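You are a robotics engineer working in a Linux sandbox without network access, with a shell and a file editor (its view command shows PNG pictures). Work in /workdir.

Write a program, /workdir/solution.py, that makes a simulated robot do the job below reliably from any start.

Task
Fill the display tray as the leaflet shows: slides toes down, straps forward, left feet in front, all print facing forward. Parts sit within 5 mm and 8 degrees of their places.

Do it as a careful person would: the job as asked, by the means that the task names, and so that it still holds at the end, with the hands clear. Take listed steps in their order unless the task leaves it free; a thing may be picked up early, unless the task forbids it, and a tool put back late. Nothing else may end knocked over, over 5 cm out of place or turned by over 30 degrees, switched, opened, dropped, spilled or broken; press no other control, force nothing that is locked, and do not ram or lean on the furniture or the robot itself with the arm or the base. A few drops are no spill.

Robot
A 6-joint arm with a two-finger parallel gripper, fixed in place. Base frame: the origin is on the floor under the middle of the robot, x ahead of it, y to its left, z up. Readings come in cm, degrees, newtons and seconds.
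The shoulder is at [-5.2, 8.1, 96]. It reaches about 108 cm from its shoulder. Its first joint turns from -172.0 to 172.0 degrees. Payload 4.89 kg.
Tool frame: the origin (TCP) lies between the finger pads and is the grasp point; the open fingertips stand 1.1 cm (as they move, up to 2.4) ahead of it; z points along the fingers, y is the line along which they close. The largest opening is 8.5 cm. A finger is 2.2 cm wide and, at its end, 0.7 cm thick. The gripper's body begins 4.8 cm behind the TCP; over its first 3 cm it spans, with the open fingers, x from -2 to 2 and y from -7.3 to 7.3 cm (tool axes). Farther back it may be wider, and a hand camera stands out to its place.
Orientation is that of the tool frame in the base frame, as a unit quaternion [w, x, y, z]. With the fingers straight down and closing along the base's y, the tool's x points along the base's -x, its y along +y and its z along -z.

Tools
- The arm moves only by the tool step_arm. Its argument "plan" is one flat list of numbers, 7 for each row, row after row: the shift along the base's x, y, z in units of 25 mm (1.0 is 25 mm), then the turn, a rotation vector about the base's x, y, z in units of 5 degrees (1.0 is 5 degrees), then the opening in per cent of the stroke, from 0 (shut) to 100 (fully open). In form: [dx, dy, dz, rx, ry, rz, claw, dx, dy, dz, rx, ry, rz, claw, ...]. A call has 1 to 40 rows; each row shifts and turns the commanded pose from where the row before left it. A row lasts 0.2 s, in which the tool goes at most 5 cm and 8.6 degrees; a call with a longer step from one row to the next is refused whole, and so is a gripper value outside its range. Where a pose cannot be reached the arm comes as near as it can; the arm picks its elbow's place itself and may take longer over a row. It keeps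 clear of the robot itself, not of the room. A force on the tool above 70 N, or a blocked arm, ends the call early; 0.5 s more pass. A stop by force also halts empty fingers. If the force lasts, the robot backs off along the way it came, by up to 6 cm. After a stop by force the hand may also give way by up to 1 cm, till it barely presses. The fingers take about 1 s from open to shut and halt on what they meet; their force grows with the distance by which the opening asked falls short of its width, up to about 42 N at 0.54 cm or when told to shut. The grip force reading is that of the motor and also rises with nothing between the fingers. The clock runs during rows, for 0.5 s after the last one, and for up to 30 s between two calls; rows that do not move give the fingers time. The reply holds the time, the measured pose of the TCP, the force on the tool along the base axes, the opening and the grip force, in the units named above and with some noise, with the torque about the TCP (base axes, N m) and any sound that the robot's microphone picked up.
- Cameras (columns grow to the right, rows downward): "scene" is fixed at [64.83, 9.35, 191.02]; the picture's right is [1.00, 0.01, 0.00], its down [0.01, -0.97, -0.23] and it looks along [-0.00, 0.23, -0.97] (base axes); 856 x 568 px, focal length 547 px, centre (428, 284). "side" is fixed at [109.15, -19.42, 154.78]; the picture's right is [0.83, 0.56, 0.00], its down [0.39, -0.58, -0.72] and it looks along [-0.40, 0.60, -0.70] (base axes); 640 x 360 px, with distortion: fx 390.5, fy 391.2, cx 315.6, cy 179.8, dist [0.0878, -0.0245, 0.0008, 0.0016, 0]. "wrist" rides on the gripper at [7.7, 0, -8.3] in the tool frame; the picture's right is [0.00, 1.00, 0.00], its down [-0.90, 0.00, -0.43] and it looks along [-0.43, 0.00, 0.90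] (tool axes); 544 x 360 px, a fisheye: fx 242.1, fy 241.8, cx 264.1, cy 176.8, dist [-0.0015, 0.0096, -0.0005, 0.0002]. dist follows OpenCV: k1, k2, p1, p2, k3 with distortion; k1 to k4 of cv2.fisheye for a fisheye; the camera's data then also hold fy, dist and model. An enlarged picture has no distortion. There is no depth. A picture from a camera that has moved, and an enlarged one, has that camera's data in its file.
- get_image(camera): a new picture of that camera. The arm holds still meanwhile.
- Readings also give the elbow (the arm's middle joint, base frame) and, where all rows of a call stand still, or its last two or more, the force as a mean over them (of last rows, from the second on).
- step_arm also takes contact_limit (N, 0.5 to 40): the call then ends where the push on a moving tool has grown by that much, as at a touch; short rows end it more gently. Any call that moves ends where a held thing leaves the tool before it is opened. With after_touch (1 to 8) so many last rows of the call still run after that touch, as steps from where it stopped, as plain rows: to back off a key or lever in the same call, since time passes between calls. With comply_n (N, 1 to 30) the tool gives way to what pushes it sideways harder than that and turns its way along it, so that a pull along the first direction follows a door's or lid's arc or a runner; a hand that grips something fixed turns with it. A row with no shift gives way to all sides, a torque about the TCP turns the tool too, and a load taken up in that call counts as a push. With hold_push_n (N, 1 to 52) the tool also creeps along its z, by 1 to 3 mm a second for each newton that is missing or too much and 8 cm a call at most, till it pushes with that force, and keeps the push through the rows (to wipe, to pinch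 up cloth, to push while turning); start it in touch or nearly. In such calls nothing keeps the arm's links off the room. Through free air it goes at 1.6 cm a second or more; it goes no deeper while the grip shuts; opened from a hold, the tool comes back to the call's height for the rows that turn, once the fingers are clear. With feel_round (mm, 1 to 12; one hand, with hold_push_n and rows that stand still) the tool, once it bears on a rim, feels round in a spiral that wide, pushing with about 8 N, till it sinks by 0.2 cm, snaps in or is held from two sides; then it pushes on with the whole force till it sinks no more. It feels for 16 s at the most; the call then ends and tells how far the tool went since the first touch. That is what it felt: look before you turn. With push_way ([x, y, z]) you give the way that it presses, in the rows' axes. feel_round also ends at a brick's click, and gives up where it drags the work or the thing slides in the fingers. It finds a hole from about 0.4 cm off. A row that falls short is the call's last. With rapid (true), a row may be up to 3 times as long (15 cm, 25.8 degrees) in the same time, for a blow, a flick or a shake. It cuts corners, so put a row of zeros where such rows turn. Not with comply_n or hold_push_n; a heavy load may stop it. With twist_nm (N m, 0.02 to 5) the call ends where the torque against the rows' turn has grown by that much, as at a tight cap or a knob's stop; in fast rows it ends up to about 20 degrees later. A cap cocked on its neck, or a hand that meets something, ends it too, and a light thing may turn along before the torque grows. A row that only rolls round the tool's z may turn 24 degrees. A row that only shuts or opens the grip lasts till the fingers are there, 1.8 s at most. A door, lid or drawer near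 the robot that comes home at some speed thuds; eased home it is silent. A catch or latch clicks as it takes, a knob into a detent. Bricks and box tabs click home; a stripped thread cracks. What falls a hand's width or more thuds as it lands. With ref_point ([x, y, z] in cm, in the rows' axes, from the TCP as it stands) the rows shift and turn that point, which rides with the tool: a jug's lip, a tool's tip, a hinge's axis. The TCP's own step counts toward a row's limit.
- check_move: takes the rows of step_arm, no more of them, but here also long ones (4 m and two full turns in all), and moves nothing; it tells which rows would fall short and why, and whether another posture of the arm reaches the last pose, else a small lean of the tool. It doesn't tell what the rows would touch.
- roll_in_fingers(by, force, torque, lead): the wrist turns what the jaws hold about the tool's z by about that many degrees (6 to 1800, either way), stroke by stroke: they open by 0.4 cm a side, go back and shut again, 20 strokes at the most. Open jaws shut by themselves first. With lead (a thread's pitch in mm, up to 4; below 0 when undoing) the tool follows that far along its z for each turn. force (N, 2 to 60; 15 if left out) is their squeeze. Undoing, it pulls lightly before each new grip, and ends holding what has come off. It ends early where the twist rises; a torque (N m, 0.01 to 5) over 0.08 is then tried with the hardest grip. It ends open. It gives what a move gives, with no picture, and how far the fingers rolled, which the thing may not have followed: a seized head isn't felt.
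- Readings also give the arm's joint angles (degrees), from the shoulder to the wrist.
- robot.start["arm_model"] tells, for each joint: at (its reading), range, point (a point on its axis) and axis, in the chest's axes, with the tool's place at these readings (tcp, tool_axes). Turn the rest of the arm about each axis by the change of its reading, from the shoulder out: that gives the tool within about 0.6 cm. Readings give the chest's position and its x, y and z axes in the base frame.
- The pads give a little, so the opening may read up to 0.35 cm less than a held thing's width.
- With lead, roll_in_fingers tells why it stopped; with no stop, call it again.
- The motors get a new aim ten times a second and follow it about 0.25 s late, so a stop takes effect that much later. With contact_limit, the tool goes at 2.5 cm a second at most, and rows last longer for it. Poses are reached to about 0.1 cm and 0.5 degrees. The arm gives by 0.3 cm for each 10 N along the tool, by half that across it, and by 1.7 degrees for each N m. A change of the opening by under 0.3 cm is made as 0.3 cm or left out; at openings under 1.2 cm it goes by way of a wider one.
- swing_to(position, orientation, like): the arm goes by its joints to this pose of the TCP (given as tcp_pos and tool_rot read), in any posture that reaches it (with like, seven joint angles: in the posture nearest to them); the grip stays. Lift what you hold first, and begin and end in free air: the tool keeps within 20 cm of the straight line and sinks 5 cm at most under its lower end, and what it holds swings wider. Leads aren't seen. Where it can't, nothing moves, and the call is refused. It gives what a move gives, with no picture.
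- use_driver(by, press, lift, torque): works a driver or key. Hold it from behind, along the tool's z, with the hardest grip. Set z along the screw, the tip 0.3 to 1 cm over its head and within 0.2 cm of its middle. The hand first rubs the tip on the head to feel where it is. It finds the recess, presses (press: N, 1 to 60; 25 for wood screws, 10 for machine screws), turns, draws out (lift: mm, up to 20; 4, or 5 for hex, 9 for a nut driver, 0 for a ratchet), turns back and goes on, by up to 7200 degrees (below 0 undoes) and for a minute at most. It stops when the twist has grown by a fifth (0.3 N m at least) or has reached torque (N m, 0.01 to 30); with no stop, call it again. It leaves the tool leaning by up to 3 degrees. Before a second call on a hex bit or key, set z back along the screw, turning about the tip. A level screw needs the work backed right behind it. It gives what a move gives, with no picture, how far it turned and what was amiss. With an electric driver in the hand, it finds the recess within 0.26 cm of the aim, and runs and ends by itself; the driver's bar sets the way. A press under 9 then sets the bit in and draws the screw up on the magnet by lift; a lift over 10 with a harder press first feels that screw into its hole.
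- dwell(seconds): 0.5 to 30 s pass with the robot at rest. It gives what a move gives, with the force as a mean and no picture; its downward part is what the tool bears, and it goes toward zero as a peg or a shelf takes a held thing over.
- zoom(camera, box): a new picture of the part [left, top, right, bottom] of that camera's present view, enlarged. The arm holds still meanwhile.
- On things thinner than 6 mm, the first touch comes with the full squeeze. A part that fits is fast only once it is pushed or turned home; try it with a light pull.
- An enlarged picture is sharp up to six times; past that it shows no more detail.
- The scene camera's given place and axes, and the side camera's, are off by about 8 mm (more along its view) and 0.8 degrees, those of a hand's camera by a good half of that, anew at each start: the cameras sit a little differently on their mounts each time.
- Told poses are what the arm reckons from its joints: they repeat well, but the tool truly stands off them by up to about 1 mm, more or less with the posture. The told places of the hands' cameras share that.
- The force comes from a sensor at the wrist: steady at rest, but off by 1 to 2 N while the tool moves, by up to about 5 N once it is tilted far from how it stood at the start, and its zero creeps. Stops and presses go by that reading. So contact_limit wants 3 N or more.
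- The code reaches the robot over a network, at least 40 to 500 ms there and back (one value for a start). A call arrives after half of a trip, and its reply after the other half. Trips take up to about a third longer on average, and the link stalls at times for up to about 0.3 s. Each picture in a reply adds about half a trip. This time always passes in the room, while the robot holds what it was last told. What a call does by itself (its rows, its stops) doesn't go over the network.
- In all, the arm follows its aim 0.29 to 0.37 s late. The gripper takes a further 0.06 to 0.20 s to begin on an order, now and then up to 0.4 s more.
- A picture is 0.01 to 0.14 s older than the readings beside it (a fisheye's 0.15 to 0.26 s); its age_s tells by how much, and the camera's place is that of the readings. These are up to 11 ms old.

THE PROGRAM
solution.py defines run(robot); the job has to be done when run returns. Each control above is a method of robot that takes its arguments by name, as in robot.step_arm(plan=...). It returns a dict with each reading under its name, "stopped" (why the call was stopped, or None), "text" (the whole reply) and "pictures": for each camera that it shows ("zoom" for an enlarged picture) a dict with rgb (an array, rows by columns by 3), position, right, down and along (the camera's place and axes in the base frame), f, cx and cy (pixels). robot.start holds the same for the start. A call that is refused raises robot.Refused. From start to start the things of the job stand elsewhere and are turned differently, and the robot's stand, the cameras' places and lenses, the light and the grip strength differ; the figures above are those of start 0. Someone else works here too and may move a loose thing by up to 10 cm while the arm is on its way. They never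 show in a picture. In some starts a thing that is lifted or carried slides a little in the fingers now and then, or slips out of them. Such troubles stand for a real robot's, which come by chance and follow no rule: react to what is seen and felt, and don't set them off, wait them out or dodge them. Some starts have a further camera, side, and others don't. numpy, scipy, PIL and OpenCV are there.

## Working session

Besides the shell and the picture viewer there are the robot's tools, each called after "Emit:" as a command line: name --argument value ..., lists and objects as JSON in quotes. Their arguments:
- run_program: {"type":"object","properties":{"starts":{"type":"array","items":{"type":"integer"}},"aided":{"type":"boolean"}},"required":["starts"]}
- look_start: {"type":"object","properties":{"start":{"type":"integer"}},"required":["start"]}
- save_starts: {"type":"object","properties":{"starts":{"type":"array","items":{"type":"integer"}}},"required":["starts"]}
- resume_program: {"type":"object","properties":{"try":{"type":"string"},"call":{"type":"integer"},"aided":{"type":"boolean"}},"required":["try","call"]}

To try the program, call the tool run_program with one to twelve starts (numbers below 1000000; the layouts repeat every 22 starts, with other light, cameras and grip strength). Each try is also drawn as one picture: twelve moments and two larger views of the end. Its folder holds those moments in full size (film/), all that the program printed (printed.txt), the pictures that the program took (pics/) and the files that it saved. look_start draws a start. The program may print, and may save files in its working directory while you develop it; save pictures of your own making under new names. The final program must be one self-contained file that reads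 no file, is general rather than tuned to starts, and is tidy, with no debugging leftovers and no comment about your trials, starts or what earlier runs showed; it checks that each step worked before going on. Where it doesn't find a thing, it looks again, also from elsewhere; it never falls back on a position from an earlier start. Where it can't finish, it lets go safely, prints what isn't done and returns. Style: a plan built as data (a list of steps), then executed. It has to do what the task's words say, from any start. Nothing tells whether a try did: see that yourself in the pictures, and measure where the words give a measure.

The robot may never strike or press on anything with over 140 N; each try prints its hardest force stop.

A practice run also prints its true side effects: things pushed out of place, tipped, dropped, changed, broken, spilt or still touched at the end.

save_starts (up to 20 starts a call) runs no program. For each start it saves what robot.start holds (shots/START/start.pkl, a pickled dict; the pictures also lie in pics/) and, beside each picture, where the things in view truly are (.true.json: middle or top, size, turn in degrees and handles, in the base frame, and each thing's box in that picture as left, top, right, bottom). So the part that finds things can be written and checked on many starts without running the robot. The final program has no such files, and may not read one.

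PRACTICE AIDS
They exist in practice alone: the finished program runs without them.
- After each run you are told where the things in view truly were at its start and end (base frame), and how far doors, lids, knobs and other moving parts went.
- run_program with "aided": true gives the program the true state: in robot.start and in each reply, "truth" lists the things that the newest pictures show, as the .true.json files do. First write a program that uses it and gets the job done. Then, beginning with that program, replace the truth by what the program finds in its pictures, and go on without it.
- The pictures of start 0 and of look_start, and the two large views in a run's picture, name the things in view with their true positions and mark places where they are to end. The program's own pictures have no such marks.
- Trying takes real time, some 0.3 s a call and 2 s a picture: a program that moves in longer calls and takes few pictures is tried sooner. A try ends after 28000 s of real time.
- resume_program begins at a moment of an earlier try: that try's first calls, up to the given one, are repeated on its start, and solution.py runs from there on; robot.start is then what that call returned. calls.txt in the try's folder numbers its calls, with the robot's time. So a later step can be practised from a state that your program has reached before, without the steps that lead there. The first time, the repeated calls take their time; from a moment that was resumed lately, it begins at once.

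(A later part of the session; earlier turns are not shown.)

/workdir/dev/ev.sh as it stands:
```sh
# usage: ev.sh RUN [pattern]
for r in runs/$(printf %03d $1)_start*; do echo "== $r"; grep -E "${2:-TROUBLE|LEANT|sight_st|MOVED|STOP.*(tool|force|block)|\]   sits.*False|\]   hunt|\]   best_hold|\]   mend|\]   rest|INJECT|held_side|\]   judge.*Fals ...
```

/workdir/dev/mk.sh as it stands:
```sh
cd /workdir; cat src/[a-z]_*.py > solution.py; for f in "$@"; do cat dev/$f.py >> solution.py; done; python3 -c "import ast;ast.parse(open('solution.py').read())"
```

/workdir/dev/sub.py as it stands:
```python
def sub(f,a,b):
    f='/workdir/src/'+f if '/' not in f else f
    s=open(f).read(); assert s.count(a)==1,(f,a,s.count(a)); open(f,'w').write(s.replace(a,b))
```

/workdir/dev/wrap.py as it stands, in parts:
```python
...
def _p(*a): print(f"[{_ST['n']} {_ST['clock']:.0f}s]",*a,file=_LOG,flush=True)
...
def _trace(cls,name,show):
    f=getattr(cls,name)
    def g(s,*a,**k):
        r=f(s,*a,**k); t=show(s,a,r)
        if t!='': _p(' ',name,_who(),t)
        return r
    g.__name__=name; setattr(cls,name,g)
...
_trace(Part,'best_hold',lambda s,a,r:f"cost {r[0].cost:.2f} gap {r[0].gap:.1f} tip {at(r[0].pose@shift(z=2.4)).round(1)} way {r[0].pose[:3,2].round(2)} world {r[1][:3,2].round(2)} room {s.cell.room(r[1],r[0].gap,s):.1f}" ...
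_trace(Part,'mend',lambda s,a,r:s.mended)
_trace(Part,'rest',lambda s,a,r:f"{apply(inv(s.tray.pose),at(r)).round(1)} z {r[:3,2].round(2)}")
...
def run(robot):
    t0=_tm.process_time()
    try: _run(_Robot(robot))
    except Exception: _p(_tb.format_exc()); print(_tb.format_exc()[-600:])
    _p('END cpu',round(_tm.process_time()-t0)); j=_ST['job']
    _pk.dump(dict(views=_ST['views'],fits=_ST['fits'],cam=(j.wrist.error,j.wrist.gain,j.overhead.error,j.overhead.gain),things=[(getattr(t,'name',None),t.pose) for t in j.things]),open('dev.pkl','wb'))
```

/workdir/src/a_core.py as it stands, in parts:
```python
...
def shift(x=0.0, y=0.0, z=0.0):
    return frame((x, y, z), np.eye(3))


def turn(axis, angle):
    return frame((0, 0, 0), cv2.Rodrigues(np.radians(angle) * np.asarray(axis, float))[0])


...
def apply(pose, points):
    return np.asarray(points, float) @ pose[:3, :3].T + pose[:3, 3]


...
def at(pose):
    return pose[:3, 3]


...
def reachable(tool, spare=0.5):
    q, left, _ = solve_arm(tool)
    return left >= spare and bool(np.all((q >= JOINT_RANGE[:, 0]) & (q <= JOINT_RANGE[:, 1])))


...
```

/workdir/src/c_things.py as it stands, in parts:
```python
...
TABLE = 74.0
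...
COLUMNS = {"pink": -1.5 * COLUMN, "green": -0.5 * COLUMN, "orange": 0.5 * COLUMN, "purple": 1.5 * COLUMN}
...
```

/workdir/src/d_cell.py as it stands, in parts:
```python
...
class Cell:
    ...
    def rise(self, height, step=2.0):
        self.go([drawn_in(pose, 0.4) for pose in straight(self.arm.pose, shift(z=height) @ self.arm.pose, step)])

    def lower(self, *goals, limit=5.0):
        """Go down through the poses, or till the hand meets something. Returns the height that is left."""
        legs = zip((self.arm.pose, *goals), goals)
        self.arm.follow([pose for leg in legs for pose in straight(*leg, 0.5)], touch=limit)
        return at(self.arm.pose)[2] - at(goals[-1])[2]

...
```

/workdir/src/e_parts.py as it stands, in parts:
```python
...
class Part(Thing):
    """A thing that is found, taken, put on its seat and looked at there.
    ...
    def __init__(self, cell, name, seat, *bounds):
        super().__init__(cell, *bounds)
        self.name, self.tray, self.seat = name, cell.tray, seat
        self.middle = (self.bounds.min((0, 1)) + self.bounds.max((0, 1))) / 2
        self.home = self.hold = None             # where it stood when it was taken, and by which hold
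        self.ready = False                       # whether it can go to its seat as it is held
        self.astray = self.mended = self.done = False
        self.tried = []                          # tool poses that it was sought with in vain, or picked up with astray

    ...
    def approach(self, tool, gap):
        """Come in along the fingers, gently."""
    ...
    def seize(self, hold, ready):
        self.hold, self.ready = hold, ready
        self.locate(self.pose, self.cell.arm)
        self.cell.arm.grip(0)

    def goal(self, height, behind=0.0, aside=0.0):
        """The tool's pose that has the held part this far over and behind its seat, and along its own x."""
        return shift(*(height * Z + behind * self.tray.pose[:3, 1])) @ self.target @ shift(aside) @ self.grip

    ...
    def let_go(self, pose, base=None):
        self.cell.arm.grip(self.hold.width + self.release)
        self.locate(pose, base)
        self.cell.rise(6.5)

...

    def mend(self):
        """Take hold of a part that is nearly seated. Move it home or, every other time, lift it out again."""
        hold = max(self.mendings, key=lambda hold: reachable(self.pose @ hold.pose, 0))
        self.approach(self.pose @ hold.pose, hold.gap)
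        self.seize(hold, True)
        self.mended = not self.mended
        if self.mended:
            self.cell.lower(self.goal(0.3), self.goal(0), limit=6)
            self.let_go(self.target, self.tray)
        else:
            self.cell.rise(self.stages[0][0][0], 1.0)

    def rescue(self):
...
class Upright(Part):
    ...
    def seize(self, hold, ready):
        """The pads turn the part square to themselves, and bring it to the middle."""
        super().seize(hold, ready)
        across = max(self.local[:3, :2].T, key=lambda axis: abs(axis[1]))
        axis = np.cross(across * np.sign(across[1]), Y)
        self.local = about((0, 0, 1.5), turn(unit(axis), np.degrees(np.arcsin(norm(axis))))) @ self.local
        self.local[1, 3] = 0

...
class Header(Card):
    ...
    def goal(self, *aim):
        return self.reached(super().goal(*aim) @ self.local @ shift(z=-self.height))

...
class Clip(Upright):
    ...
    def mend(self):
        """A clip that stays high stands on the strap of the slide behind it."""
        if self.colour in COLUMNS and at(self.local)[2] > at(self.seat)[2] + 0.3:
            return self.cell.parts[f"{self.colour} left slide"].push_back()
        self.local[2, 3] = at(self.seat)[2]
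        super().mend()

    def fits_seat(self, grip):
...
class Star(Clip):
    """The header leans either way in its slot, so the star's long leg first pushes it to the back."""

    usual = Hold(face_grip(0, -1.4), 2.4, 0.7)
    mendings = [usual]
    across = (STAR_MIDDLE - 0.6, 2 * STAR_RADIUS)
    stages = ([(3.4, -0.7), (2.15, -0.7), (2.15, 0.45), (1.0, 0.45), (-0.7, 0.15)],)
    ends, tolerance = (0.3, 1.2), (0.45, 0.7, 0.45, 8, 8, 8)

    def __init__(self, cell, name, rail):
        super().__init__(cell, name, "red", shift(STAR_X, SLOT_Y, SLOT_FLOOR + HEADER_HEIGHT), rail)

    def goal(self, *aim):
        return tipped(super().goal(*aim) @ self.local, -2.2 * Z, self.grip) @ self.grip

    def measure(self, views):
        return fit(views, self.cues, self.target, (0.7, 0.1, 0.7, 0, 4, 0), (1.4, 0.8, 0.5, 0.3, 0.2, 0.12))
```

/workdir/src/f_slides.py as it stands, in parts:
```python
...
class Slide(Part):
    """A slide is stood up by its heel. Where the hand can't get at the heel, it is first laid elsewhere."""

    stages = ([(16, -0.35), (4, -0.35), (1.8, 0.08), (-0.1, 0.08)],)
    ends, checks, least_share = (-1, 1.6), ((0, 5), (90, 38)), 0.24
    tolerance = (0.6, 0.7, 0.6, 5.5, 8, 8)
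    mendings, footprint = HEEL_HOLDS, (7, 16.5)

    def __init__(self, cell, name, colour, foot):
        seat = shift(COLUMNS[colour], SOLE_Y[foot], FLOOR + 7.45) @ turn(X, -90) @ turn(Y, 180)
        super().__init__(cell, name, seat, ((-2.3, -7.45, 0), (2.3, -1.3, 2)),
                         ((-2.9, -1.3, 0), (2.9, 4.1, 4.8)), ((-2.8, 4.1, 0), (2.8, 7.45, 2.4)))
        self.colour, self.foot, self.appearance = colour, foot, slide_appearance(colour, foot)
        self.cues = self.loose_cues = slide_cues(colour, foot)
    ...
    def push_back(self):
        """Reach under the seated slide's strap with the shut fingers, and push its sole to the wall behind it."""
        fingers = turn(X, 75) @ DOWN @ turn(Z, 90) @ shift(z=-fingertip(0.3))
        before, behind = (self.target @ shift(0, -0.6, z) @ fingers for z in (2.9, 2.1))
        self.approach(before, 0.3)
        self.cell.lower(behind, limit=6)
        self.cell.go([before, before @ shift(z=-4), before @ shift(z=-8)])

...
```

Emit:
resume_program --try "027_start114" --call 626 --aided true

```text
start 114: the program ran to its end; ended at 1668 s after 76 calls; force stops 0; side effects: none; picture: runs/031_start114/film.png
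truly, at the start (base frame, cm): display tray middle [46.2, 66.6, 79.6], turned -45.0 degrees; long divider middle [40.5, 58.8, 79.2], turned -45.0 degrees; short divider middle [73.5, 39.1, 79.2], turned 25.0 degrees; short divider middle [75.0, 35.9, 79.2], turned 25.0 degrees; short divider middle [76.4, 32.7, 79.2], turned 25.0 degrees; pink left-foot toddler slide middle [25.2, 72.9, 76.4], turned -39.0 degrees; pink right-foot toddler slide middle [69.6, 48.4, 76.4], turned 126.0 degrees; pink size clip middle [34.6, 54.2, 77.1], turned -43.0 degrees; green left-foot toddler slide middle [49.6, 41.3, 76.4], turned -46.0 degrees; green right-foot toddler slide middle [33.1, 93.3, 76.4], turned -49.0 degrees; green size clip middle [26.5, 61.7, 77.1], turned -43.0 degrees; orange left-foot toddler slide middle [17.4, 95.4, 76.4], turned 131.0 degrees; orange right-foot toddler slide middle [63.1, 55.9, 76.4], turned -48.0 degrees; orange size clip middle [38.6, 50.5, 77.1], turned -43.0 degrees; purple left-foot toddler slide middle [56.2, 35.7, 76.4], turned 142.0 degrees; purple right-foot toddler slide middle [18.1, 79.3, 76.4], turned -53.0 degrees
truly, at the end (base frame, cm): display tray middle [46.4, 66.8, 79.6], turned -46.0 degrees; long divider middle [46.2, 66.5, 79.1], turned -46.0 degrees; short divider middle [41.5, 71.3, 79.1], turned 44.0 degrees; short divider middle [46.2, 66.5, 79.1], turned 44.0 degrees; short divider middle [51.0, 61.6, 79.1], turned 44.0 degrees; pink left-foot toddler slide middle [37.2, 72.0, 81.9], turned 134.0 degrees; pink right-foot toddler slide middle [41.3, 75.8, 81.9], turned 134.0 degrees; pink size clip middle [35.0, 69.9, 83.0], turned -46.0 degrees; green left-foot toddler slide middle [41.8, 67.3, 81.9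], turned 134.0 degrees; green right-foot toddler slide middle [46.0, 70.9, 81.9], turned 134.0 degrees; green size clip middle [39.7, 65.1, 83.0], turned -46.0 degrees; orange left-foot toddler slide middle [46.4, 62.2, 81.8], turned 133.0 degrees; orange right-foot toddler slide middle [50.4, 66.2, 81.9], turned 132.0 degrees; orange size clip middle [44.4, 60.2, 83.0], turned -46.0 degrees; purple left-foot toddler slide middle [51.3, 57.4, 81.8], turned 134.0 degrees; purple right-foot toddler slide middle [55.2, 61.1, 81.9], turned 133.0 degrees
[('pink left-fo', [-10.13, -2.86, 7.9], 90), ('pink right-f', [-10.09, 2.65, 7.9], 90), ('green left-f', [-3.49, -2.89, 7.9], 90), ('green right-', [-3.3, 2.63, 7.9], 90), ('orange left-', [3.31, -3.05, 8.0], 80), ('orange right', [3.21, 2.6, 7.9], 90), ('purple left-', [10.02, -3.01, 8.0], 81), ('purple right', [10.28, 2.44, 7.9], 90)]
filled
[('display tray', [-0.0, 0.0, 5.6], 0), ('long divider', [0.08, -0.35, 5.1], 0), ('short divide', [-6.64, -0.4, 5.1], 0), ('short divide', [0.08, -0.35, 5.1], 0), ('short divide', [6.94, -0.3, 5.1], 0), ('pink left-fo', [-10.13, -3.01, 7.9], 90), ('pink right-f', [-10.02, 2.58, 7.9], 90), ('pink size cl', [-10.15, -6.05, 9.0], 0), ('green left-f', [-3.56, -2.96, 7.9], 90), ('green right-', [-3.23, 2.56, 7.9], 90), ('green size c', [-3.43, -6.0, 9.0], 0), ('orange left-', [3.31, -3.2, 7.8], 94), ('orange right', [3.21, 2.46, 7.9], 90), ('orange size ', [3.36, -6.02, 9.0], 0), ('purple left-', [10.17, -3.01, 7.8], 92), ('purple right', [10.21, 2.37, 7.9], 90)]
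```

```bash
cd /workdir && grep -hE "\]   (judge|sits|lower)|TROUBLE" runs/030_start114/log.txt runs/031_start114/log.txt | cut -c1-150
```

```text
[5 1049s]   sits advance<_ipart orange clip False err [-0.04 -0.    0.72  0.    0.03  0.  ] true [ 3.39 -5.87  9.5 ] (1, 2)
[8 1057s]   lower push_back<mend left -0.01 off [-0.04 -0.03  0.02 -0.15  0.22  0.48] F [ 0.47 -0.78  0.64] w 0.28
[11 1060s]   sits advance<_ipart orange clip True err [-0.13  0.    0.1   0.    0.    0.  ] true [ 3.25 -5.86  9.  ] (1, 0)
[19 1078s]   lower take<advance left -0.00 off [-0.02  0.    0.    0.17 -0.19  0.01] F [ 0.05 -0.2   0.8 ] w 2.4
[30 1096s]   lower feed<put left 0.02 off [-0.09 -0.01 -0.03  0.12 -0.34  0.12] F [ 0.04 -0.18  0.98] w 0.72
[34 1104s]   sits advance<_ipart purple clip True err [ 0.17  0.    0.03 -0.   -0.24  0.  ] true None []
[41 1121s]   lower take<advance left 0.04 off [ 0.   -0.12 -0.05 -0.1   0.29  0.02] F [ 0.28 -0.29  0.77] w 4.04
[51 1140s]   lower feed<feed left 0.07 off [-0.03 -0.   -0.07 -0.28 -0.    0.29] F [0.23 0.12 0.65] w 0.28
[57 1149s]   lower feed<feed left 0.72 off [-0.   -0.01 -0.72 -0.07 -0.09 -0.33] F [-0.2 -0.3  1.9] w 0.28
[63 1160s]   sits advance<_ipart header True err [ 0.19  0.1  -0.12 -0.71  0.62  0.41] true None []
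[70 1180s]   lower take<advance left 0.05 off [ 0.02 -0.06 -0.05 -0.11  0.04  0.03] F [ 0.59 -0.11  0.89] w 2.44
[81 1200s]   lower feed<put left 0.65 off [-0.03  0.04 -0.65  0.33 -0.18  0.24] F [0.  0.1 2.1] w 0.28
[85 1208s]   sits advance<_ipart star True err [ 0.12  0.06 -0.28  0.    0.22 -0.  ] true None []
[93 1230s]   judge review<persist header True [ 0.21 -0.08  0.04 -0.33  0.55  0.43] 0.73
[93 1230s]   judge review<persist star True [ 0.14  0.07 -0.34  0.    1.13  0.  ] 0.55
[93 1230s]   judge review<persist pink right slide True [-0.28 -0.21 -0.17  0.76  1.63  0.37] 0.55
[93 1230s]   judge review<persist pink left slide True [-0.21 -0.32 -0.18  0.84  1.6   0.43] 0.51
[93 1230s]   judge review<persist green right slide True [-0.15 -0.15 -0.08  1.98  0.2  -0.41] 0.53
[93 1230s]   judge review<persist green left slide True [ 0.   -0.27 -0.16  0.94  2.13  0.67] 0.42
[93 1230s]   judge review<persist orange right slide True [ 0.01 -0.2  -0.06 -0.5   1.79  0.67] 0.56
[93 1230s]   judge review<persist orange left slide True [-0.43 -0.21 -0.07  2.59 -2.22 -6.01] 0.59
[93 1230s]   judge review<persist purple right slide True [-0.21 -0.14  0.07  0.62 -3.64  2.48] 0.53
[93 1230s]   judge review<persist purple left slide True [-0.32 -0.17 -0.21  0.08  2.29  1.71] 0.47
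[93 1230s]   judge review<persist pink clip True [ 0.12  0.    0.   -0.    0.21  0.  ] 0.64
[93 1230s]   judge review<persist green clip True [0.12 0.   0.05 0.   0.16 0.  ] 0.64
[93 1230s]   judge review<persist orange clip True [-0.14  0.   -0.   -0.    0.1  -0.  ] 0.64
[93 1230s]   judge review<persist purple clip True [ 0.12  0.   -0.09 -0.   -0.01 -0.  ] 0.45
[5 1478s]   sits advance<_ipart star True err [ 0.05  0.07 -0.26 -0.    0.27 -0.  ] true None []
[13 1501s]   judge review<persist header True [ 0.12 -0.    0.02 -0.44  0.53  0.42] 0.75
[13 1501s]   judge review<persist star True [ 0.08  0.12 -0.34  0.    0.86 -0.  ] 0.60
[13 1501s]   judge review<persist pink right slide True [-0.3  -0.2  -0.08  1.7   1.28  0.58] 0.51
[13 1501s]   judge review<persist pink left slide True [-0.17 -0.37 -0.13  0.96  2.01  0.32] 0.43
[13 1501s]   judge review<persist green right slide True [ 0.15 -0.28 -0.11  1.79  0.53 -4.01] 0.45
[13 1501s]   judge review<persist green left slide True [ 0.17 -0.21 -0.03  2.01  1.39 -1.24] 0.33
[13 1501s]   judge review<persist orange right slide True [ 0.12 -0.2  -0.19 -1.1   1.8  -0.07] 0.49
[13 1501s]   judge review<persist orange left slide False [-0.06 -0.01 -0.11  8.51 -1.48  2.31] 0.53
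[13 1501s]   judge review<persist purple right slide True [-0.03 -0.25  0.14  1.57 -1.58  0.22] 0.40
[13 1501s]   judge review<persist purple left slide False [-0.07  0.08 -0.05  8.7  -0.01  1.21] 0.39
[13 1501s]   judge review<persist pink clip True [-0.03 -0.   -0.09 -0.   -0.5  -0.  ] 0.52
[13 1501s]   judge review<persist green clip True [-0.04 -0.   -0.05 -0.   -0.63 -0.  ] 0.64
[13 1501s]   judge review<persist orange clip True [-0.05  0.    0.05  0.    0.58 -0.  ] 0.64
[13 1501s]   judge review<persist purple clip True [-0.03  0.   -0.09  0.   -0.84 -0.  ] 0.36
[17 1514s]   sits advance<_ipart purple left slide False err [-0.09 -0.14 -0.02  9.73  0.37 -0.03] true [10.08 -3.09  8.  ] (181, 81)
[21 1527s]   lower mend<advance left 0.60 off [-0.58  0.02 -0.25  0.04  1.92 -0.07] F [ 2.3 -0.9  3. ] w 2.52
[27 1539s]   sits advance<_ipart purple left slide False err [ 0.02 -0.16 -0.09  6.32 -1.74 -0.28] true [10.06 -2.94  8.  ] (181, 85)
[38 1573s]   lower feed<put left 0.23 off [-0.12 -0.01 -0.21  0.04 -0.29  0.04] F [ 1.63 -2.13  4.78] w 2.52
[44 1585s]   sits advance<_ipart purple left slide True err [-0.1  -0.29  0.13 -1.54 -1.76 -0.04] true [10.14 -3.16  7.8 ] (180, 94)
[48 1596s]   sits advance<_ipart orange left slide False err [ 0.07 -0.18 -0.06  9.36 -0.55 -1.2 ] true [ 3.25 -3.21  8.  ] (180, 81)
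[52 1610s]   lower mend<advance left 0.63 off [-0.87  0.04  0.02 -0.23  5.19  0.22] F [ 2.4 -1.1  1.3] w 2.52
[58 1622s]   sits advance<_ipart orange left slide False err [ 0.09 -0.17 -0.05 10.16 -0.3  -1.33] true [ 3.31 -3.21  8.  ] (180, 80)
[69 1655s]   lower feed<put left 0.28 off [-0.23 -0.01 -0.16  0.07 -0.14 -0.14] F [ 1.63 -2.22  4.75] w 2.52
[75 1667s]   sits advance<_ipart orange left slide True err [ 0.05 -0.16  0.15 -1.34  0.56  0.57] true [ 3.29 -3.21  7.8 ] (179, 94)
```

```bash
cd /workdir && python3 - <<'EOF'
exec(open('dev/sub.py').read())
sub('e_parts.py','''    def mend(self):
        """Take hold of a part that is nearly seated. Move it home or, every other time, lift it out again."""
        hold = max(self.mendings, key=lambda hold: reachable(self.pose @ hold.pose, 0))
        self.approach(self.pose @ hold.pose, hold.gap)
        self.seize(hold, True)
        self.mended = not self.mended
        if self.mended:
            self.cell.lower(self.goal(0.3), self.goal(0), limit=6)
            self.let_go(self.target, self.tray)
        else:
            self.cell.rise(self.stages[0][0][0], 1.0)
''','''    def seize_seated(self):
        hold = max(self.mendings, key=lambda hold: reachable(self.pose @ hold.pose, 0))
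        self.approach(self.pose @ hold.pose, hold.gap)
        self.seize(hold, True)

    def mend(self):
        """Lift out a part that is only nearly seated, to put it in again."""
        self.seize_seated()
        self.cell.rise(self.stages[0][0][0], 1.0)
''')
sub('e_parts.py','self.astray = self.mended = self.done = False','self.astray = self.done = False')
sub('e_parts.py','''        """A clip that stays high stands on the strap of the slide behind it."""
        if self.colour in COLUMNS and at(self.local)[2] > at(self.seat)[2] + 0.3:
            return self.cell.parts[f"{self.colour} left slide"].push_back()
        self.local[2, 3] = at(self.seat)[2]
        super().mend()
''','''        """A clip that stays high stands on the strap of the slide behind it. Any other is slid along the wall."""
        if at(self.local)[2] > at(self.seat)[2] + 0.3:
            return self.cell.parts[f"{self.colour} left slide"].push_back()
        self.local[2, 3] = at(self.seat)[2]
        self.seize_seated()
        self.cell.lower(self.goal(0), limit=8)
        self.let_go(self.target, self.tray)
''')
sub('e_parts.py','''    mendings = [usual]
''','''    mendings, mend = [usual], Part.mend
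''')
sub('f_slides.py','tolerance = (0.6, 0.7, 0.6, 5.5, 8, 8)','tolerance = (0.42, 0.7, 0.6, 5.5, 8, 6)')
sub('/workdir/dev/wrap.py',"_trace(Part,'mend',lambda s,a,r:s.mended)","_trace(Part,'seize_seated',lambda s,a,r:'mend'); _trace(Slide,'push_back',lambda s,a,r:'mend')")
sub('/workdir/dev/wrap.py',"    _p('END cpu'","""    _T=_ST.get('tr') or []
    _P=[tpose for t in _T if 'tray' in t['name'] for tpose in [shift(*t['centre'][:2],TABLE)@turn(Z,t['yaw'])]]
    if _P:
        _E=[(t['name'].replace('-foot toddler slide','')[:12],*(apply(inv(_P[0]),t['centre'])[:2]-(COLUMNS[t['name'].split()[0]],2.46 if 'right' in t['name'] else -3.11)).round(2).tolist(),t['tilt']) for t in _T if 'slide' in t['name']]
        _p('FINAL',' '.join(f'{x:+.1f}{y:+.1f}/{k}' for n,x,y,k in _E))
    _p('END cpu'""")
EOF
sed -i 's/\\]   mend|/ mend$|FINAL|/' dev/ev.sh; sh dev/mk.sh wrap
```

```text
(no output)
```

Emit:
run_program --starts '[112,113,115,116,117,118,119,120,121,122]' --aided true

```text
start 112: the program ran to its end; ended at 1105 s after 505 calls; force stops 0; side effects: none; picture: runs/032_start112/film.png
truly, at the start (base frame, cm): display tray middle [46.4, 65.9, 79.6], turned -41.0 degrees; long divider middle [37.2, 57.6, 79.2], turned -46.0 degrees; short divider middle [76.1, 38.2, 79.2], turned 52.0 degrees; short divider middle [78.9, 36.0, 79.2], turned 52.0 degrees; short divider middle [81.7, 33.9, 79.2], turned 52.0 degrees; pink left-foot toddler slide middle [22.2, 71.9, 76.4], turned -50.0 degrees; pink right-foot toddler slide middle [74.3, 49.3, 76.4], turned 127.0 degrees; pink size clip middle [31.6, 53.2, 77.1], turned -50.0 degrees; green left-foot toddler slide middle [51.4, 44.0, 76.4], turned -45.0 degrees; green right-foot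 toddler slide middle [32.2, 88.7, 76.4], turned -68.0 degrees; green size clip middle [24.6, 61.6, 77.1], turned -50.0 degrees; orange left-foot toddler slide middle [19.0, 96.3, 76.4], turned 113.0 degrees; orange right-foot toddler slide middle [64.5, 56.7, 76.4], turned -42.0 degrees; orange size clip middle [35.2, 49.0, 77.1], turned -50.0 degrees; purple left-foot toddler slide middle [60.9, 36.8, 76.4], turned 128.0 degrees; purple right-foot toddler slide middle [16.3, 78.3, 76.4], turned -45.0 degrees
truly, at the end (base frame, cm): display tray middle [47.7, 67.8, 79.6], turned -46.0 degrees; long divider middle [47.4, 67.6, 79.1], turned -46.0 degrees; short divider middle [42.7, 72.5, 79.1], turned 44.0 degrees; short divider middle [47.4, 67.6, 79.1], turned 43.0 degrees; short divider middle [52.1, 62.7, 79.1], turned 44.0 degrees; pink left-foot toddler slide middle [38.7, 73.1, 81.9], turned 134.0 degrees; pink right-foot toddler slide middle [42.7, 76.9, 81.9], turned 134.0 degrees; pink size clip middle [36.4, 71.1, 83.0], turned -46.0 degrees; green left-foot toddler slide middle [43.1, 68.3, 81.8], turned 134.0 degrees; green right-foot toddler slide middle [47.2, 72.0, 81.8], turned 134.0 degrees; green size clip middle [41.0, 66.2, 83.0], turned -46.0 degrees; orange left-foot toddler slide middle [47.7, 63.3, 81.9], turned 137.0 degrees; orange right-foot toddler slide middle [51.9, 67.3, 81.9], turned 134.0 degrees; orange size clip middle [45.7, 61.3, 83.0], turned -46.0 degrees; purple left-foot toddler slide middle [52.6, 58.4, 81.8], turned 134.0 degrees; purple right-foot toddler slide middle [56.7, 62.2, 81.9], turned 133.0 degrees
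The tray is filled.

start 113: the program ran to its end; ended at 1181 s after 499 calls; force stops 0; side effects: none; picture: runs/032_start113/film.png
truly, at the start (base frame, cm): display tray middle [54.1, 61.0, 79.6], turned -47.0 degrees; long divider middle [45.0, 48.5, 79.2], turned -49.0 degrees; short divider middle [74.8, 23.1, 79.2], turned 26.0 degrees; short divider middle [76.4, 19.9, 79.2], turned 26.0 degrees; short divider middle [77.9, 16.8, 79.2], turned 26.0 degrees; pink left-foot toddler slide middle [30.9, 66.0, 76.4], turned -46.0 degrees; pink right-foot toddler slide middle [81.0, 38.6, 76.4], turned 127.0 degrees; pink size clip middle [38.4, 45.3, 77.1], turned -48.0 degrees; green left-foot toddler slide middle [59.3, 36.4, 76.4], turned -49.0 degrees; green right-foot toddler slide middle [44.1, 89.2, 76.4], turned -42.0 degrees; green size clip middle [31.1, 53.5, 77.1], turned -48.0 degrees; orange left-foot toddler slide middle [23.6, 86.8, 76.4], turned 160.0 degrees; orange right-foot toddler slide middle [72.6, 48.6, 76.4], turned -54.0 degrees; orange size clip middle [42.1, 41.1, 77.1], turned -48.0 degrees; purple left-foot toddler slide middle [65.1, 26.7, 76.4], turned 124.0 degrees; purple right-foot toddler slide middle [27.8, 75.3, 76.4], turned -39.0 degrees
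truly, at the end (base frame, cm): display tray middle [54.7, 61.6, 79.6], turned -48.0 degrees; long divider middle [54.5, 61.3, 79.1], turned -48.0 degrees; short divider middle [49.9, 66.4, 79.1], turned 42.0 degrees; short divider middle [54.5, 61.3, 79.1], turned 42.0 degrees; short divider middle [59.1, 56.2, 79.1], turned 42.0 degrees; pink left-foot toddler slide middle [45.7, 67.3, 81.9], turned 132.0 degrees; pink right-foot toddler slide middle [49.9, 70.8, 81.8], turned 132.0 degrees; pink size clip middle [43.4, 65.2, 83.0], turned -48.0 degrees; green left-foot toddler slide middle [50.2, 62.3, 81.9], turned 132.0 degrees; green right-foot toddler slide middle [54.5, 65.8, 81.9], turned 132.0 degrees; green size clip middle [48.1, 60.0, 83.0], turned -48.0 degrees; orange left-foot toddler slide middle [54.6, 57.1, 81.8], turned 132.0 degrees; orange right-foot toddler slide middle [58.9, 60.8, 81.9], turned 132.0 degrees; orange size clip middle [52.6, 55.0, 83.0], turned -48.0 degrees; purple left-foot toddler slide middle [59.4, 52.1, 81.9], turned 132.0 degrees; purple right-foot toddler slide middle [63.6, 55.7, 81.9], turned 132.0 degrees
The tray is filled.

start 115: the program ran to its end; ended at 1695 s after 730 calls; force stops 0; side effects: none; picture: runs/032_start115/film.png
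truly, at the start (base frame, cm): display tray middle [47.8, 54.5, 79.6], turned -47.0 degrees; long divider middle [39.9, 46.5, 79.2], turned -51.0 degrees; short divider middle [74.1, 25.0, 79.2], turned 18.0 degrees; short divider middle [75.2, 21.7, 79.2], turned 18.0 degrees; short divider middle [76.3, 18.4, 79.2], turned 18.0 degrees; pink left-foot toddler slide middle [26.1, 60.7, 76.4], turned -44.0 degrees; pink right-foot toddler slide middle [73.4, 37.7, 76.4], turned 134.0 degrees; pink size clip middle [35.5, 41.6, 77.1], turned -44.0 degrees; green left-foot toddler slide middle [54.4, 31.8, 76.4], turned -49.0 degrees; green right-foot toddler slide middle [38.7, 80.9, 76.4], turned -36.0 degrees; green size clip middle [27.6, 49.3, 77.1], turned -44.0 degrees; orange left-foot toddler slide middle [17.6, 78.5, 76.4], turned 138.0 degrees; orange right-foot toddler slide middle [65.9, 44.0, 76.4], turned -48.0 degrees; orange size clip middle [39.4, 37.8, 77.1], turned -44.0 degrees; purple left-foot toddler slide middle [60.8, 25.1, 76.4], turned 140.0 degrees; purple right-foot toddler slide middle [18.6, 64.5, 76.4], turned -47.0 degrees
truly, at the end (base frame, cm): display tray middle [47.3, 54.2, 79.6], turned -55.0 degrees; long divider middle [47.1, 54.0, 79.1], turned -55.0 degrees; short divider middle [43.2, 59.5, 79.1], turned 34.0 degrees; short divider middle [47.1, 53.9, 79.1], turned 34.0 degrees; short divider middle [51.1, 48.4, 79.1], turned 34.0 degrees; pink left-foot toddler slide middle [39.1, 60.9, 81.9], turned 125.0 degrees; pink right-foot toddler slide middle [43.6, 64.0, 81.9], turned 125.0 degrees; pink size clip middle [36.7, 58.9, 83.0], turned -55.0 degrees; green left-foot toddler slide middle [43.0, 55.4, 81.9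], turned 125.0 degrees; green right-foot toddler slide middle [47.7, 58.3, 81.9], turned 125.0 degrees; green size clip middle [40.6, 53.5, 83.0], turned -55.0 degrees; orange left-foot toddler slide middle [46.6, 49.7, 81.8], turned 125.0 degrees; orange right-foot toddler slide middle [51.5, 53.0, 81.9], turned 125.0 degrees; orange size clip middle [44.4, 48.0, 83.3], turned -55.0 degrees; purple left-foot toddler slide middle [50.8, 44.3, 81.9], turned 125.0 degrees; purple right-foot toddler slide middle [55.5, 47.4, 81.9], turned 125.0 degrees
The tray is filled.

start 116: the program ran to its end; ended at 1139 s after 499 calls; force stops 0; side effects: none; picture: runs/032_start116/film.png
truly, at the start (base frame, cm): display tray middle [57.3, 70.8, 79.6], turned -51.0 degrees; long divider middle [46.6, 60.2, 79.2], turned -49.0 degrees; short divider middle [75.1, 33.6, 79.2], turned 24.0 degrees; short divider middle [76.5, 30.4, 79.2], turned 24.0 degrees; short divider middle [77.9, 27.2, 79.2], turned 24.0 degrees; pink left-foot toddler slide middle [34.2, 74.6, 76.4], turned -45.0 degrees; pink right-foot toddler slide middle [82.7, 49.9, 76.4], turned 130.0 degrees; pink size clip middle [43.0, 53.6, 77.1], turned -45.0 degrees; green left-foot toddler slide middle [61.5, 45.9, 76.4], turned -49.0 degrees; green right-foot toddler slide middle [42.5, 93.8, 76.4], turned -62.0 degrees; green size clip middle [35.3, 61.4, 77.1], turned -45.0 degrees; orange left-foot toddler slide middle [20.9, 90.1, 76.4], turned 118.0 degrees; orange right-foot toddler slide middle [75.5, 57.4, 76.4], turned -26.0 degrees; orange size clip middle [46.9, 49.7, 77.1], turned -45.0 degrees; purple left-foot toddler slide middle [66.3, 38.7, 76.4], turned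 137.0 degrees; purple right-foot toddler slide middle [27.3, 80.9, 76.4], turned -45.0 degrees
truly, at the end (base frame, cm): display tray middle [54.2, 66.5, 79.6], turned -50.0 degrees; long divider middle [54.0, 66.3, 79.1], turned -50.0 degrees; short divider middle [49.6, 71.5, 79.1], turned 40.0 degrees; short divider middle [53.9, 66.3, 79.1], turned 40.0 degrees; short divider middle [58.3, 61.1, 79.1], turned 40.0 degrees; pink left-foot toddler slide middle [45.6, 72.5, 81.9], turned 130.0 degrees; pink right-foot toddler slide middle [49.9, 75.8, 81.8], turned 130.0 degrees; pink size clip middle [43.2, 70.5, 83.0], turned -51.0 degrees; green left-foot toddler slide middle [49.9, 67.2, 81.9], turned 130.0 degrees; green right-foot toddler slide middle [54.2, 70.7, 81.9], turned 130.0 degrees; green size clip middle [47.5, 65.3, 83.0], turned -50.0 degrees; orange left-foot toddler slide middle [54.0, 62.2, 81.9], turned 130.0 degrees; orange right-foot toddler slide middle [58.4, 65.5, 81.9], turned 130.0 degrees; orange size clip middle [51.8, 60.0, 83.0], turned -51.0 degrees; purple left-foot toddler slide middle [58.4, 56.8, 81.8], turned 130.0 degrees; purple right-foot toddler slide middle [62.8, 60.3, 81.9], turned 130.0 degrees
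The tray is filled.

start 117: the program ran to its end; ended at 515 s after 280 calls; force stops 0; side effects: none; picture: runs/032_start117/film.png
truly, at the start (base frame, cm): display tray middle [64.5, 63.9, 79.6], turned -48.0 degrees; long divider middle [55.8, 55.0, 79.2], turned -56.0 degrees; short divider middle [83.1, 27.5, 79.2], turned 44.0 degrees; short divider middle [85.5, 25.0, 79.2], turned 44.0 degrees; short divider middle [88.0, 22.5, 79.2], turned 44.0 degrees; pink left-foot toddler slide middle [38.2, 65.7, 76.4], turned -44.0 degrees; pink right-foot toddler slide middle [90.7, 41.9, 76.4], turned 116.0 degrees; pink size clip middle [48.9, 50.0, 77.1], turned -48.0 degrees; green left-foot toddler slide middle [67.7, 40.0, 76.4], turned -47.0 degrees; green right-foot toddler slide middle [54.1, 90.6, 76.4], turned -22.0 degrees; green size clip middle [41.6, 58.2, 77.1], turned -48.0 degrees; orange left-foot toddler slide middle [37.9, 93.0, 76.4], turned 159.0 degrees; orange right-foot toddler slide middle [81.4, 50.9, 76.4], turned -47.0 degrees; orange size clip middle [52.6, 45.9, 77.1], turned -48.0 degrees; purple left-foot toddler slide middle [74.6, 30.2, 76.4], turned 144.0 degrees; purple right-foot toddler slide middle [35.7, 75.8, 76.4], turned -44.0 degrees
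truly, at the end (base frame, cm): display tray middle [75.8, 78.4, 83.1], turned -11.0 degrees; long divider middle [74.1, 64.7, 74.1], turned -7.0 degrees; short divider middle [83.1, 27.5, 79.2], turned 44.0 degrees; short divider middle [85.5, 25.0, 79.2], turned 44.0 degrees; short divider middle [88.0, 22.5, 79.2], turned 44.0 degrees; pink left-foot toddler slide middle [38.2, 65.7, 76.4], turned -44.0 degrees; pink right-foot toddler slide middle [90.7, 41.9, 76.4], turned 116.0 degrees; pink size clip middle [48.9, 50.0, 77.1], turned -48.0 degrees; green left-foot toddler slide middle [67.7, 40.0, 76.4], turned -47.0 degrees; green right-foot toddler slide middle [54.1, 90.6, 76.4], turned -22.0 degrees; green size clip middle [41.6, 58.2, 77.1], turned -48.0 degrees; orange left-foot toddler slide middle [37.9, 93.0, 76.4], turned 159.0 degrees; orange right-foot toddler slide middle [81.4, 50.9, 76.4], turned -47.0 degrees; orange size clip middle [52.6, 45.9, 77.1], turned -48.0 degrees; purple left-foot toddler slide middle [74.6, 30.2, 76.4], turned 144.0 degrees; purple right-foot toddler slide middle [35.7, 75.8, 76.4], turned -44.0 degrees
Stopped (long divider: the tray is not to be found). Not done: long divider, tray within reach, short dividers, right feet in the back row, left feet in the front row, size clips, header, star, look over the tray, put right what has shifted.

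start 118: the program ran to its end; ended at 1347 s after 555 calls; force stops 0; side effects: none; picture: runs/032_start118/film.png
truly, at the start (base frame, cm): display tray middle [42.6, 63.0, 79.6], turned -56.0 degrees; long divider middle [34.6, 52.7, 79.2], turned -41.0 degrees; short divider middle [76.1, 39.3, 79.2], turned 25.0 degrees; short divider middle [77.6, 36.1, 79.2], turned 25.0 degrees; short divider middle [79.1, 32.9, 79.2], turned 25.0 degrees; pink left-foot toddler slide middle [18.2, 66.6, 76.4], turned -41.0 degrees; pink right-foot toddler slide middle [66.9, 44.6, 76.4], turned 141.0 degrees; pink size clip middle [28.7, 49.2, 77.1], turned -48.0 degrees; green left-foot toddler slide middle [47.9, 39.1, 76.4], turned -49.0 degrees; green right-foot toddler slide middle [35.0, 87.4, 76.4], turned -57.0 degrees; green size clip middle [21.4, 57.4, 77.1], turned -48.0 degrees; orange left-foot toddler slide middle [11.4, 91.1, 76.4], turned 146.0 degrees; orange right-foot toddler slide middle [62.6, 53.5, 76.4], turned -45.0 degrees; orange size clip middle [32.3, 45.1, 77.1], turned -48.0 degrees; purple left-foot toddler slide middle [55.1, 28.7, 76.4], turned 147.0 degrees; purple right-foot toddler slide middle [16.5, 78.1, 76.4], turned -48.0 degrees
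truly, at the end (base frame, cm): display tray middle [42.8, 64.5, 79.6], turned -55.0 degrees; long divider middle [42.5, 64.3, 79.1], turned -55.0 degrees; short divider middle [38.6, 70.0, 79.1], turned 35.0 degrees; short divider middle [42.5, 64.4, 79.1], turned 34.0 degrees; short divider middle [46.3, 58.7, 79.1], turned 35.0 degrees; pink left-foot toddler slide middle [34.6, 71.3, 81.9], turned 125.0 degrees; pink right-foot toddler slide middle [39.1, 74.4, 81.8], turned 125.0 degrees; pink size clip middle [32.2, 69.4, 83.0], turned -55.0 degrees; green left-foot toddler slide middle [38.4, 65.8, 81.9], turned 125.0 degrees; green right-foot toddler slide middle [43.0, 68.8, 81.9], turned 125.0 degrees; green size clip middle [36.0, 63.8, 83.0], turned -56.0 degrees; orange left-foot toddler slide middle [42.1, 60.4, 81.9], turned 125.0 degrees; orange right-foot toddler slide middle [46.7, 63.5, 81.9], turned 125.0 degrees; orange size clip middle [39.8, 58.3, 83.0], turned -56.0 degrees; purple left-foot toddler slide middle [46.1, 54.5, 81.9], turned 124.0 degrees; purple right-foot toddler slide middle [50.9, 57.2, 81.9], turned 127.0 degrees
The tray is filled.

start 119: the program ran to its end; ended at 1702 s after 752 calls; force stops 0; side effects: none; picture: runs/032_start119/film.png
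truly, at the start (base frame, cm): display tray middle [57.5, 55.3, 79.6], turned -40.0 degrees; long divider middle [46.5, 46.9, 79.2], turned -38.0 degrees; short divider middle [76.4, 18.9, 79.2], turned 17.0 degrees; short divider middle [77.4, 15.6, 79.2], turned 17.0 degrees; short divider middle [78.4, 12.2, 79.2], turned 17.0 degrees; pink left-foot toddler slide middle [33.1, 60.5, 76.4], turned -51.0 degrees; pink right-foot toddler slide middle [81.4, 36.8, 76.4], turned 126.0 degrees; pink size clip middle [41.7, 41.3, 77.1], turned -45.0 degrees; green left-foot toddler slide middle [61.7, 31.5, 76.4], turned -48.0 degrees; green right-foot toddler slide middle [52.3, 84.0, 76.4], turned -28.0 degrees; green size clip middle [34.0, 49.1, 77.1], turned -45.0 degrees; orange left-foot toddler slide middle [28.0, 85.6, 76.4], turned 148.0 degrees; orange right-foot toddler slide middle [74.3, 45.1, 76.4], turned -43.0 degrees; orange size clip middle [45.6, 37.4, 77.1], turned -45.0 degrees; purple left-foot toddler slide middle [67.9, 25.5, 76.4], turned 139.0 degrees; purple right-foot toddler slide middle [32.4, 72.6, 76.4], turned -41.0 degrees
truly, at the end (base frame, cm): display tray middle [57.9, 55.8, 79.6], turned -43.0 degrees; long divider middle [57.6, 55.5, 79.1], turned -43.0 degrees; short divider middle [52.6, 60.1, 79.1], turned 50.0 degrees; short divider middle [57.7, 55.5, 79.1], turned 47.0 degrees; short divider middle [62.7, 50.9, 79.1], turned 47.0 degrees; pink left-foot toddler slide middle [48.4, 60.4, 81.9], turned 137.0 degrees; pink right-foot toddler slide middle [52.1, 64.5, 81.9], turned 138.0 degrees; pink size clip middle [46.4, 58.2, 83.0], turned -43.0 degrees; green left-foot toddler slide middle [53.2, 56.1, 81.9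], turned 137.0 degrees; green right-foot toddler slide middle [57.2, 60.0, 81.9], turned 137.0 degrees; green size clip middle [51.5, 53.6, 83.0], turned -43.0 degrees; orange left-foot toddler slide middle [58.1, 51.4, 81.9], turned 137.0 degrees; orange right-foot toddler slide middle [62.2, 55.3, 81.9], turned 137.0 degrees; orange size clip middle [56.3, 49.1, 83.0], turned -43.0 degrees; purple left-foot toddler slide middle [63.3, 46.8, 81.9], turned 137.0 degrees; purple right-foot toddler slide middle [67.4, 50.6, 81.9], turned 137.0 degrees
The tray is filled.

start 120: the program ran to its end; ended at 1194 s after 506 calls; force stops 0; side effects: show header is still touched; picture: runs/032_start120/film.png
truly, at the start (base frame, cm): display tray middle [47.3, 68.4, 79.6], turned -44.0 degrees; long divider middle [37.5, 58.7, 79.2], turned -42.0 degrees; short divider middle [72.6, 36.1, 79.2], turned 44.0 degrees; short divider middle [75.1, 33.5, 79.2], turned 44.0 degrees; short divider middle [77.5, 31.0, 79.2], turned 44.0 degrees; pink left-foot toddler slide middle [22.7, 72.1, 76.4], turned -47.0 degrees; pink right-foot toddler slide middle [72.3, 48.8, 76.4], turned 152.0 degrees; pink size clip middle [32.5, 50.7, 77.1], turned -48.0 degrees; green left-foot toddler slide middle [50.9, 42.4, 76.4], turned -49.0 degrees; green right-foot toddler slide middle [34.5, 90.3, 76.4], turned -5.0 degrees; green size clip middle [25.1, 58.8, 77.1], turned -48.0 degrees; orange left-foot toddler slide middle [18.2, 94.0, 76.4], turned 132.0 degrees; orange right-foot toddler slide middle [63.9, 56.5, 76.4], turned -37.0 degrees; orange size clip middle [36.2, 46.6, 77.1], turned -48.0 degrees; purple left-foot toddler slide middle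 [60.6, 35.0, 76.4], turned 131.0 degrees; purple right-foot toddler slide middle [17.2, 78.1, 76.4], turned -49.0 degrees
truly, at the end (base frame, cm): display tray middle [47.6, 68.7, 79.6], turned -45.0 degrees; long divider middle [47.4, 68.4, 79.1], turned -45.0 degrees; short divider middle [42.6, 73.2, 79.1], turned 45.0 degrees; short divider middle [47.4, 68.4, 79.1], turned 45.0 degrees; short divider middle [52.2, 63.6, 79.1], turned 45.0 degrees; pink left-foot toddler slide middle [38.0, 73.6, 81.8], turned 136.0 degrees; pink right-foot toddler slide middle [42.1, 77.6, 81.8], turned 135.0 degrees; pink size clip middle [36.3, 71.5, 83.3], turned -45.0 degrees; green left-foot toddler slide middle [43.1, 69.1, 81.9], turned 135.0 degrees; green right-foot toddler slide middle [47.2, 72.9, 81.9], turned 135.0 degrees; green size clip middle [41.0, 66.9, 83.0], turned -45.0 degrees; orange left-foot toddler slide middle [47.8, 64.3, 81.8], turned 135.0 degrees; orange right-foot toddler slide middle [51.9, 68.1, 81.9], turned 135.0 degrees; orange size clip middle [45.8, 62.0, 83.0], turned -45.0 degrees; purple left-foot toddler slide middle [52.6, 59.6, 81.9], turned 135.0 degrees; purple right-foot toddler slide middle [56.7, 63.3, 81.9], turned 135.0 degrees
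~~~~~~~~~^^
  File "solution.py", line 2125, in _ipart
    _save(); return _ip(part)
                    ~~~^^^^^^
  File "solution.py", line 1158, in advance
    self.put()
    ~~~~~~~~^^
  File "solution.py", line 1202, in put
    self.bring()
    ~~~~~~~~~~^^
  File "solution.py", line 1576, in bring
    if apply(inv(end), at(foot))[1] < -2 or norm((at(foot) - at(self.home))[:2]) > 25:
                                                             ~~^^^^^^^^^^^
  File "solution.py", line 69, in at
    return pose[:3, 3]
           ~~~~^^^^^^^
TypeError: 'NoneType' object is not subscriptable

start 121: the program ran to its end; ended at 1141 s after 497 calls; force stops 0; side effects: none; picture: runs/032_start121/film.png
truly, at the start (base frame, cm): display tray middle [52.3, 56.8, 79.6], turned -46.0 degrees; long divider middle [44.5, 48.5, 79.2], turned -48.0 degrees; short divider middle [75.3, 24.8, 79.2], turned 70.0 degrees; short divider middle [78.6, 23.7, 79.2], turned 70.0 degrees; short divider middle [81.8, 22.5, 79.2], turned 70.0 degrees; pink left-foot toddler slide middle [31.3, 64.4, 76.4], turned -44.0 degrees; pink right-foot toddler slide middle [78.6, 40.5, 76.4], turned 134.0 degrees; pink size clip middle [37.7, 45.1, 77.1], turned -42.0 degrees; green left-foot toddler slide middle [56.3, 33.8, 76.4], turned -46.0 degrees; green right-foot toddler slide middle [42.5, 83.6, 76.4], turned -71.0 degrees; green size clip middle [29.4, 52.4, 77.1], turned -42.0 degrees; orange left-foot toddler slide middle [31.1, 92.1, 76.4], turned 145.0 degrees; orange right-foot toddler slide middle [71.9, 47.6, 76.4], turned -51.0 degrees; orange size clip middle [41.8, 41.4, 77.1], turned -42.0 degrees; purple left-foot toddler slide middle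 [62.9, 27.3, 76.4], turned 145.0 degrees; purple right-foot toddler slide middle [23.2, 70.2, 76.4], turned -50.0 degrees
truly, at the end (base frame, cm): display tray middle [52.7, 57.2, 79.6], turned -46.0 degrees; long divider middle [52.5, 56.9, 79.1], turned -46.0 degrees; short divider middle [47.7, 61.8, 79.1], turned 44.0 degrees; short divider middle [52.4, 56.9, 79.1], turned 44.0 degrees; short divider middle [57.2, 52.1, 79.1], turned 44.0 degrees; pink left-foot toddler slide middle [43.4, 62.4, 81.9], turned 135.0 degrees; pink right-foot toddler slide middle [47.5, 66.2, 81.9], turned 134.0 degrees; pink size clip middle [41.3, 60.3, 83.0], turned -46.0 degrees; green left-foot toddler slide middle [48.0, 57.8, 81.9], turned 134.0 degrees; green right-foot toddler slide middle [52.2, 61.4, 81.9], turned 134.0 degrees; green size clip middle [46.1, 55.3, 83.0], turned -45.0 degrees; orange left-foot toddler slide middle [52.9, 52.9, 81.9], turned 134.0 degrees; orange right-foot toddler slide middle [57.0, 56.5, 81.9], turned 134.0 degrees; orange size clip middle [50.9, 50.5, 83.0], turned -46.0 degrees; purple left-foot toddler slide middle [57.6, 48.0, 81.9], turned 134.0 degrees; purple right-foot toddler slide middle [61.7, 51.7, 81.9], turned 134.0 degrees
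The tray is filled.

start 122: the program ran to its end; ended at 1104 s after 439 calls; force stops 0; side effects: none; picture: runs/032_start122/film.png
truly, at the start (base frame, cm): display tray middle [44.4, 64.8, 79.6], turned -44.0 degrees; long divider middle [37.5, 56.9, 79.2], turned -43.0 degrees; short divider middle [69.0, 34.1, 79.2], turned 43.0 degrees; short divider middle [71.4, 31.5, 79.2], turned 43.0 degrees; short divider middle [73.8, 28.9, 79.2], turned 43.0 degrees; pink left-foot toddler slide middle [22.3, 71.0, 76.4], turned -42.0 degrees; pink right-foot toddler slide middle [72.9, 47.8, 76.4], turned 135.0 degrees; pink size clip middle [31.6, 52.6, 77.1], turned -47.0 degrees; green left-foot toddler slide middle [50.0, 43.1, 76.4], turned -44.0 degrees; green right-foot toddler slide middle [28.6, 90.2, 76.4], turned -40.0 degrees; green size clip middle [24.1, 60.6, 77.1], turned -47.0 degrees; orange left-foot toddler slide middle [17.2, 95.5, 76.4], turned 119.0 degrees; orange right-foot toddler slide middle [63.9, 55.9, 76.4], turned -53.0 degrees; orange size clip middle [35.3, 48.5, 77.1], turned -47.0 degrees; purple left-foot toddler slide middle [56.6, 36.0, 76.4], turned 130.0 degrees; purple right-foot toddler slide middle [16.1, 76.7, 76.4], turned -42.0 degrees
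truly, at the end (base frame, cm): display tray middle [44.3, 64.7, 79.6], turned -44.0 degrees; long divider middle [44.1, 64.4, 79.1], turned -44.0 degrees; short divider middle [39.3, 69.2, 79.1], turned 46.0 degrees; short divider middle [44.1, 64.4, 79.1], turned 46.0 degrees; short divider middle [71.1, 24.9, 76.4], turned -134.0 degrees; pink left-foot toddler slide middle [22.3, 71.0, 76.4], turned -42.0 degrees; pink right-foot toddler slide middle [72.9, 47.8, 76.4], turned 135.0 degrees; pink size clip middle [31.6, 52.6, 77.1], turned -47.0 degrees; green left-foot toddler slide middle [50.0, 43.1, 76.4], turned -44.0 degrees; green right-foot toddler slide middle [28.6, 90.2, 76.4], turned -40.0 degrees; green size clip middle [24.1, 60.6, 77.1], turned -47.0 degrees; orange left-foot toddler slide middle [17.2, 95.5, 76.4], turned 119.0 degrees; orange right-foot toddler slide middle [63.9, 55.9, 76.4], turned -53.0 degrees; orange size clip middle [35.3, 48.5, 77.1], turned -47.0 degrees; purple left-foot toddler slide middle [56.6, 36.0, 76.4], turned 130.0 degrees; purple right-foot toddler slide middle [16.1, 76.7, 76.4], turned -42.0 degrees
Stopped (right short divider: the fingers met something on their way to it). Not done: short dividers, right feet in the back row, left feet in the front row, size clips, header, star, look over the tray, put right what has shifted.
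```

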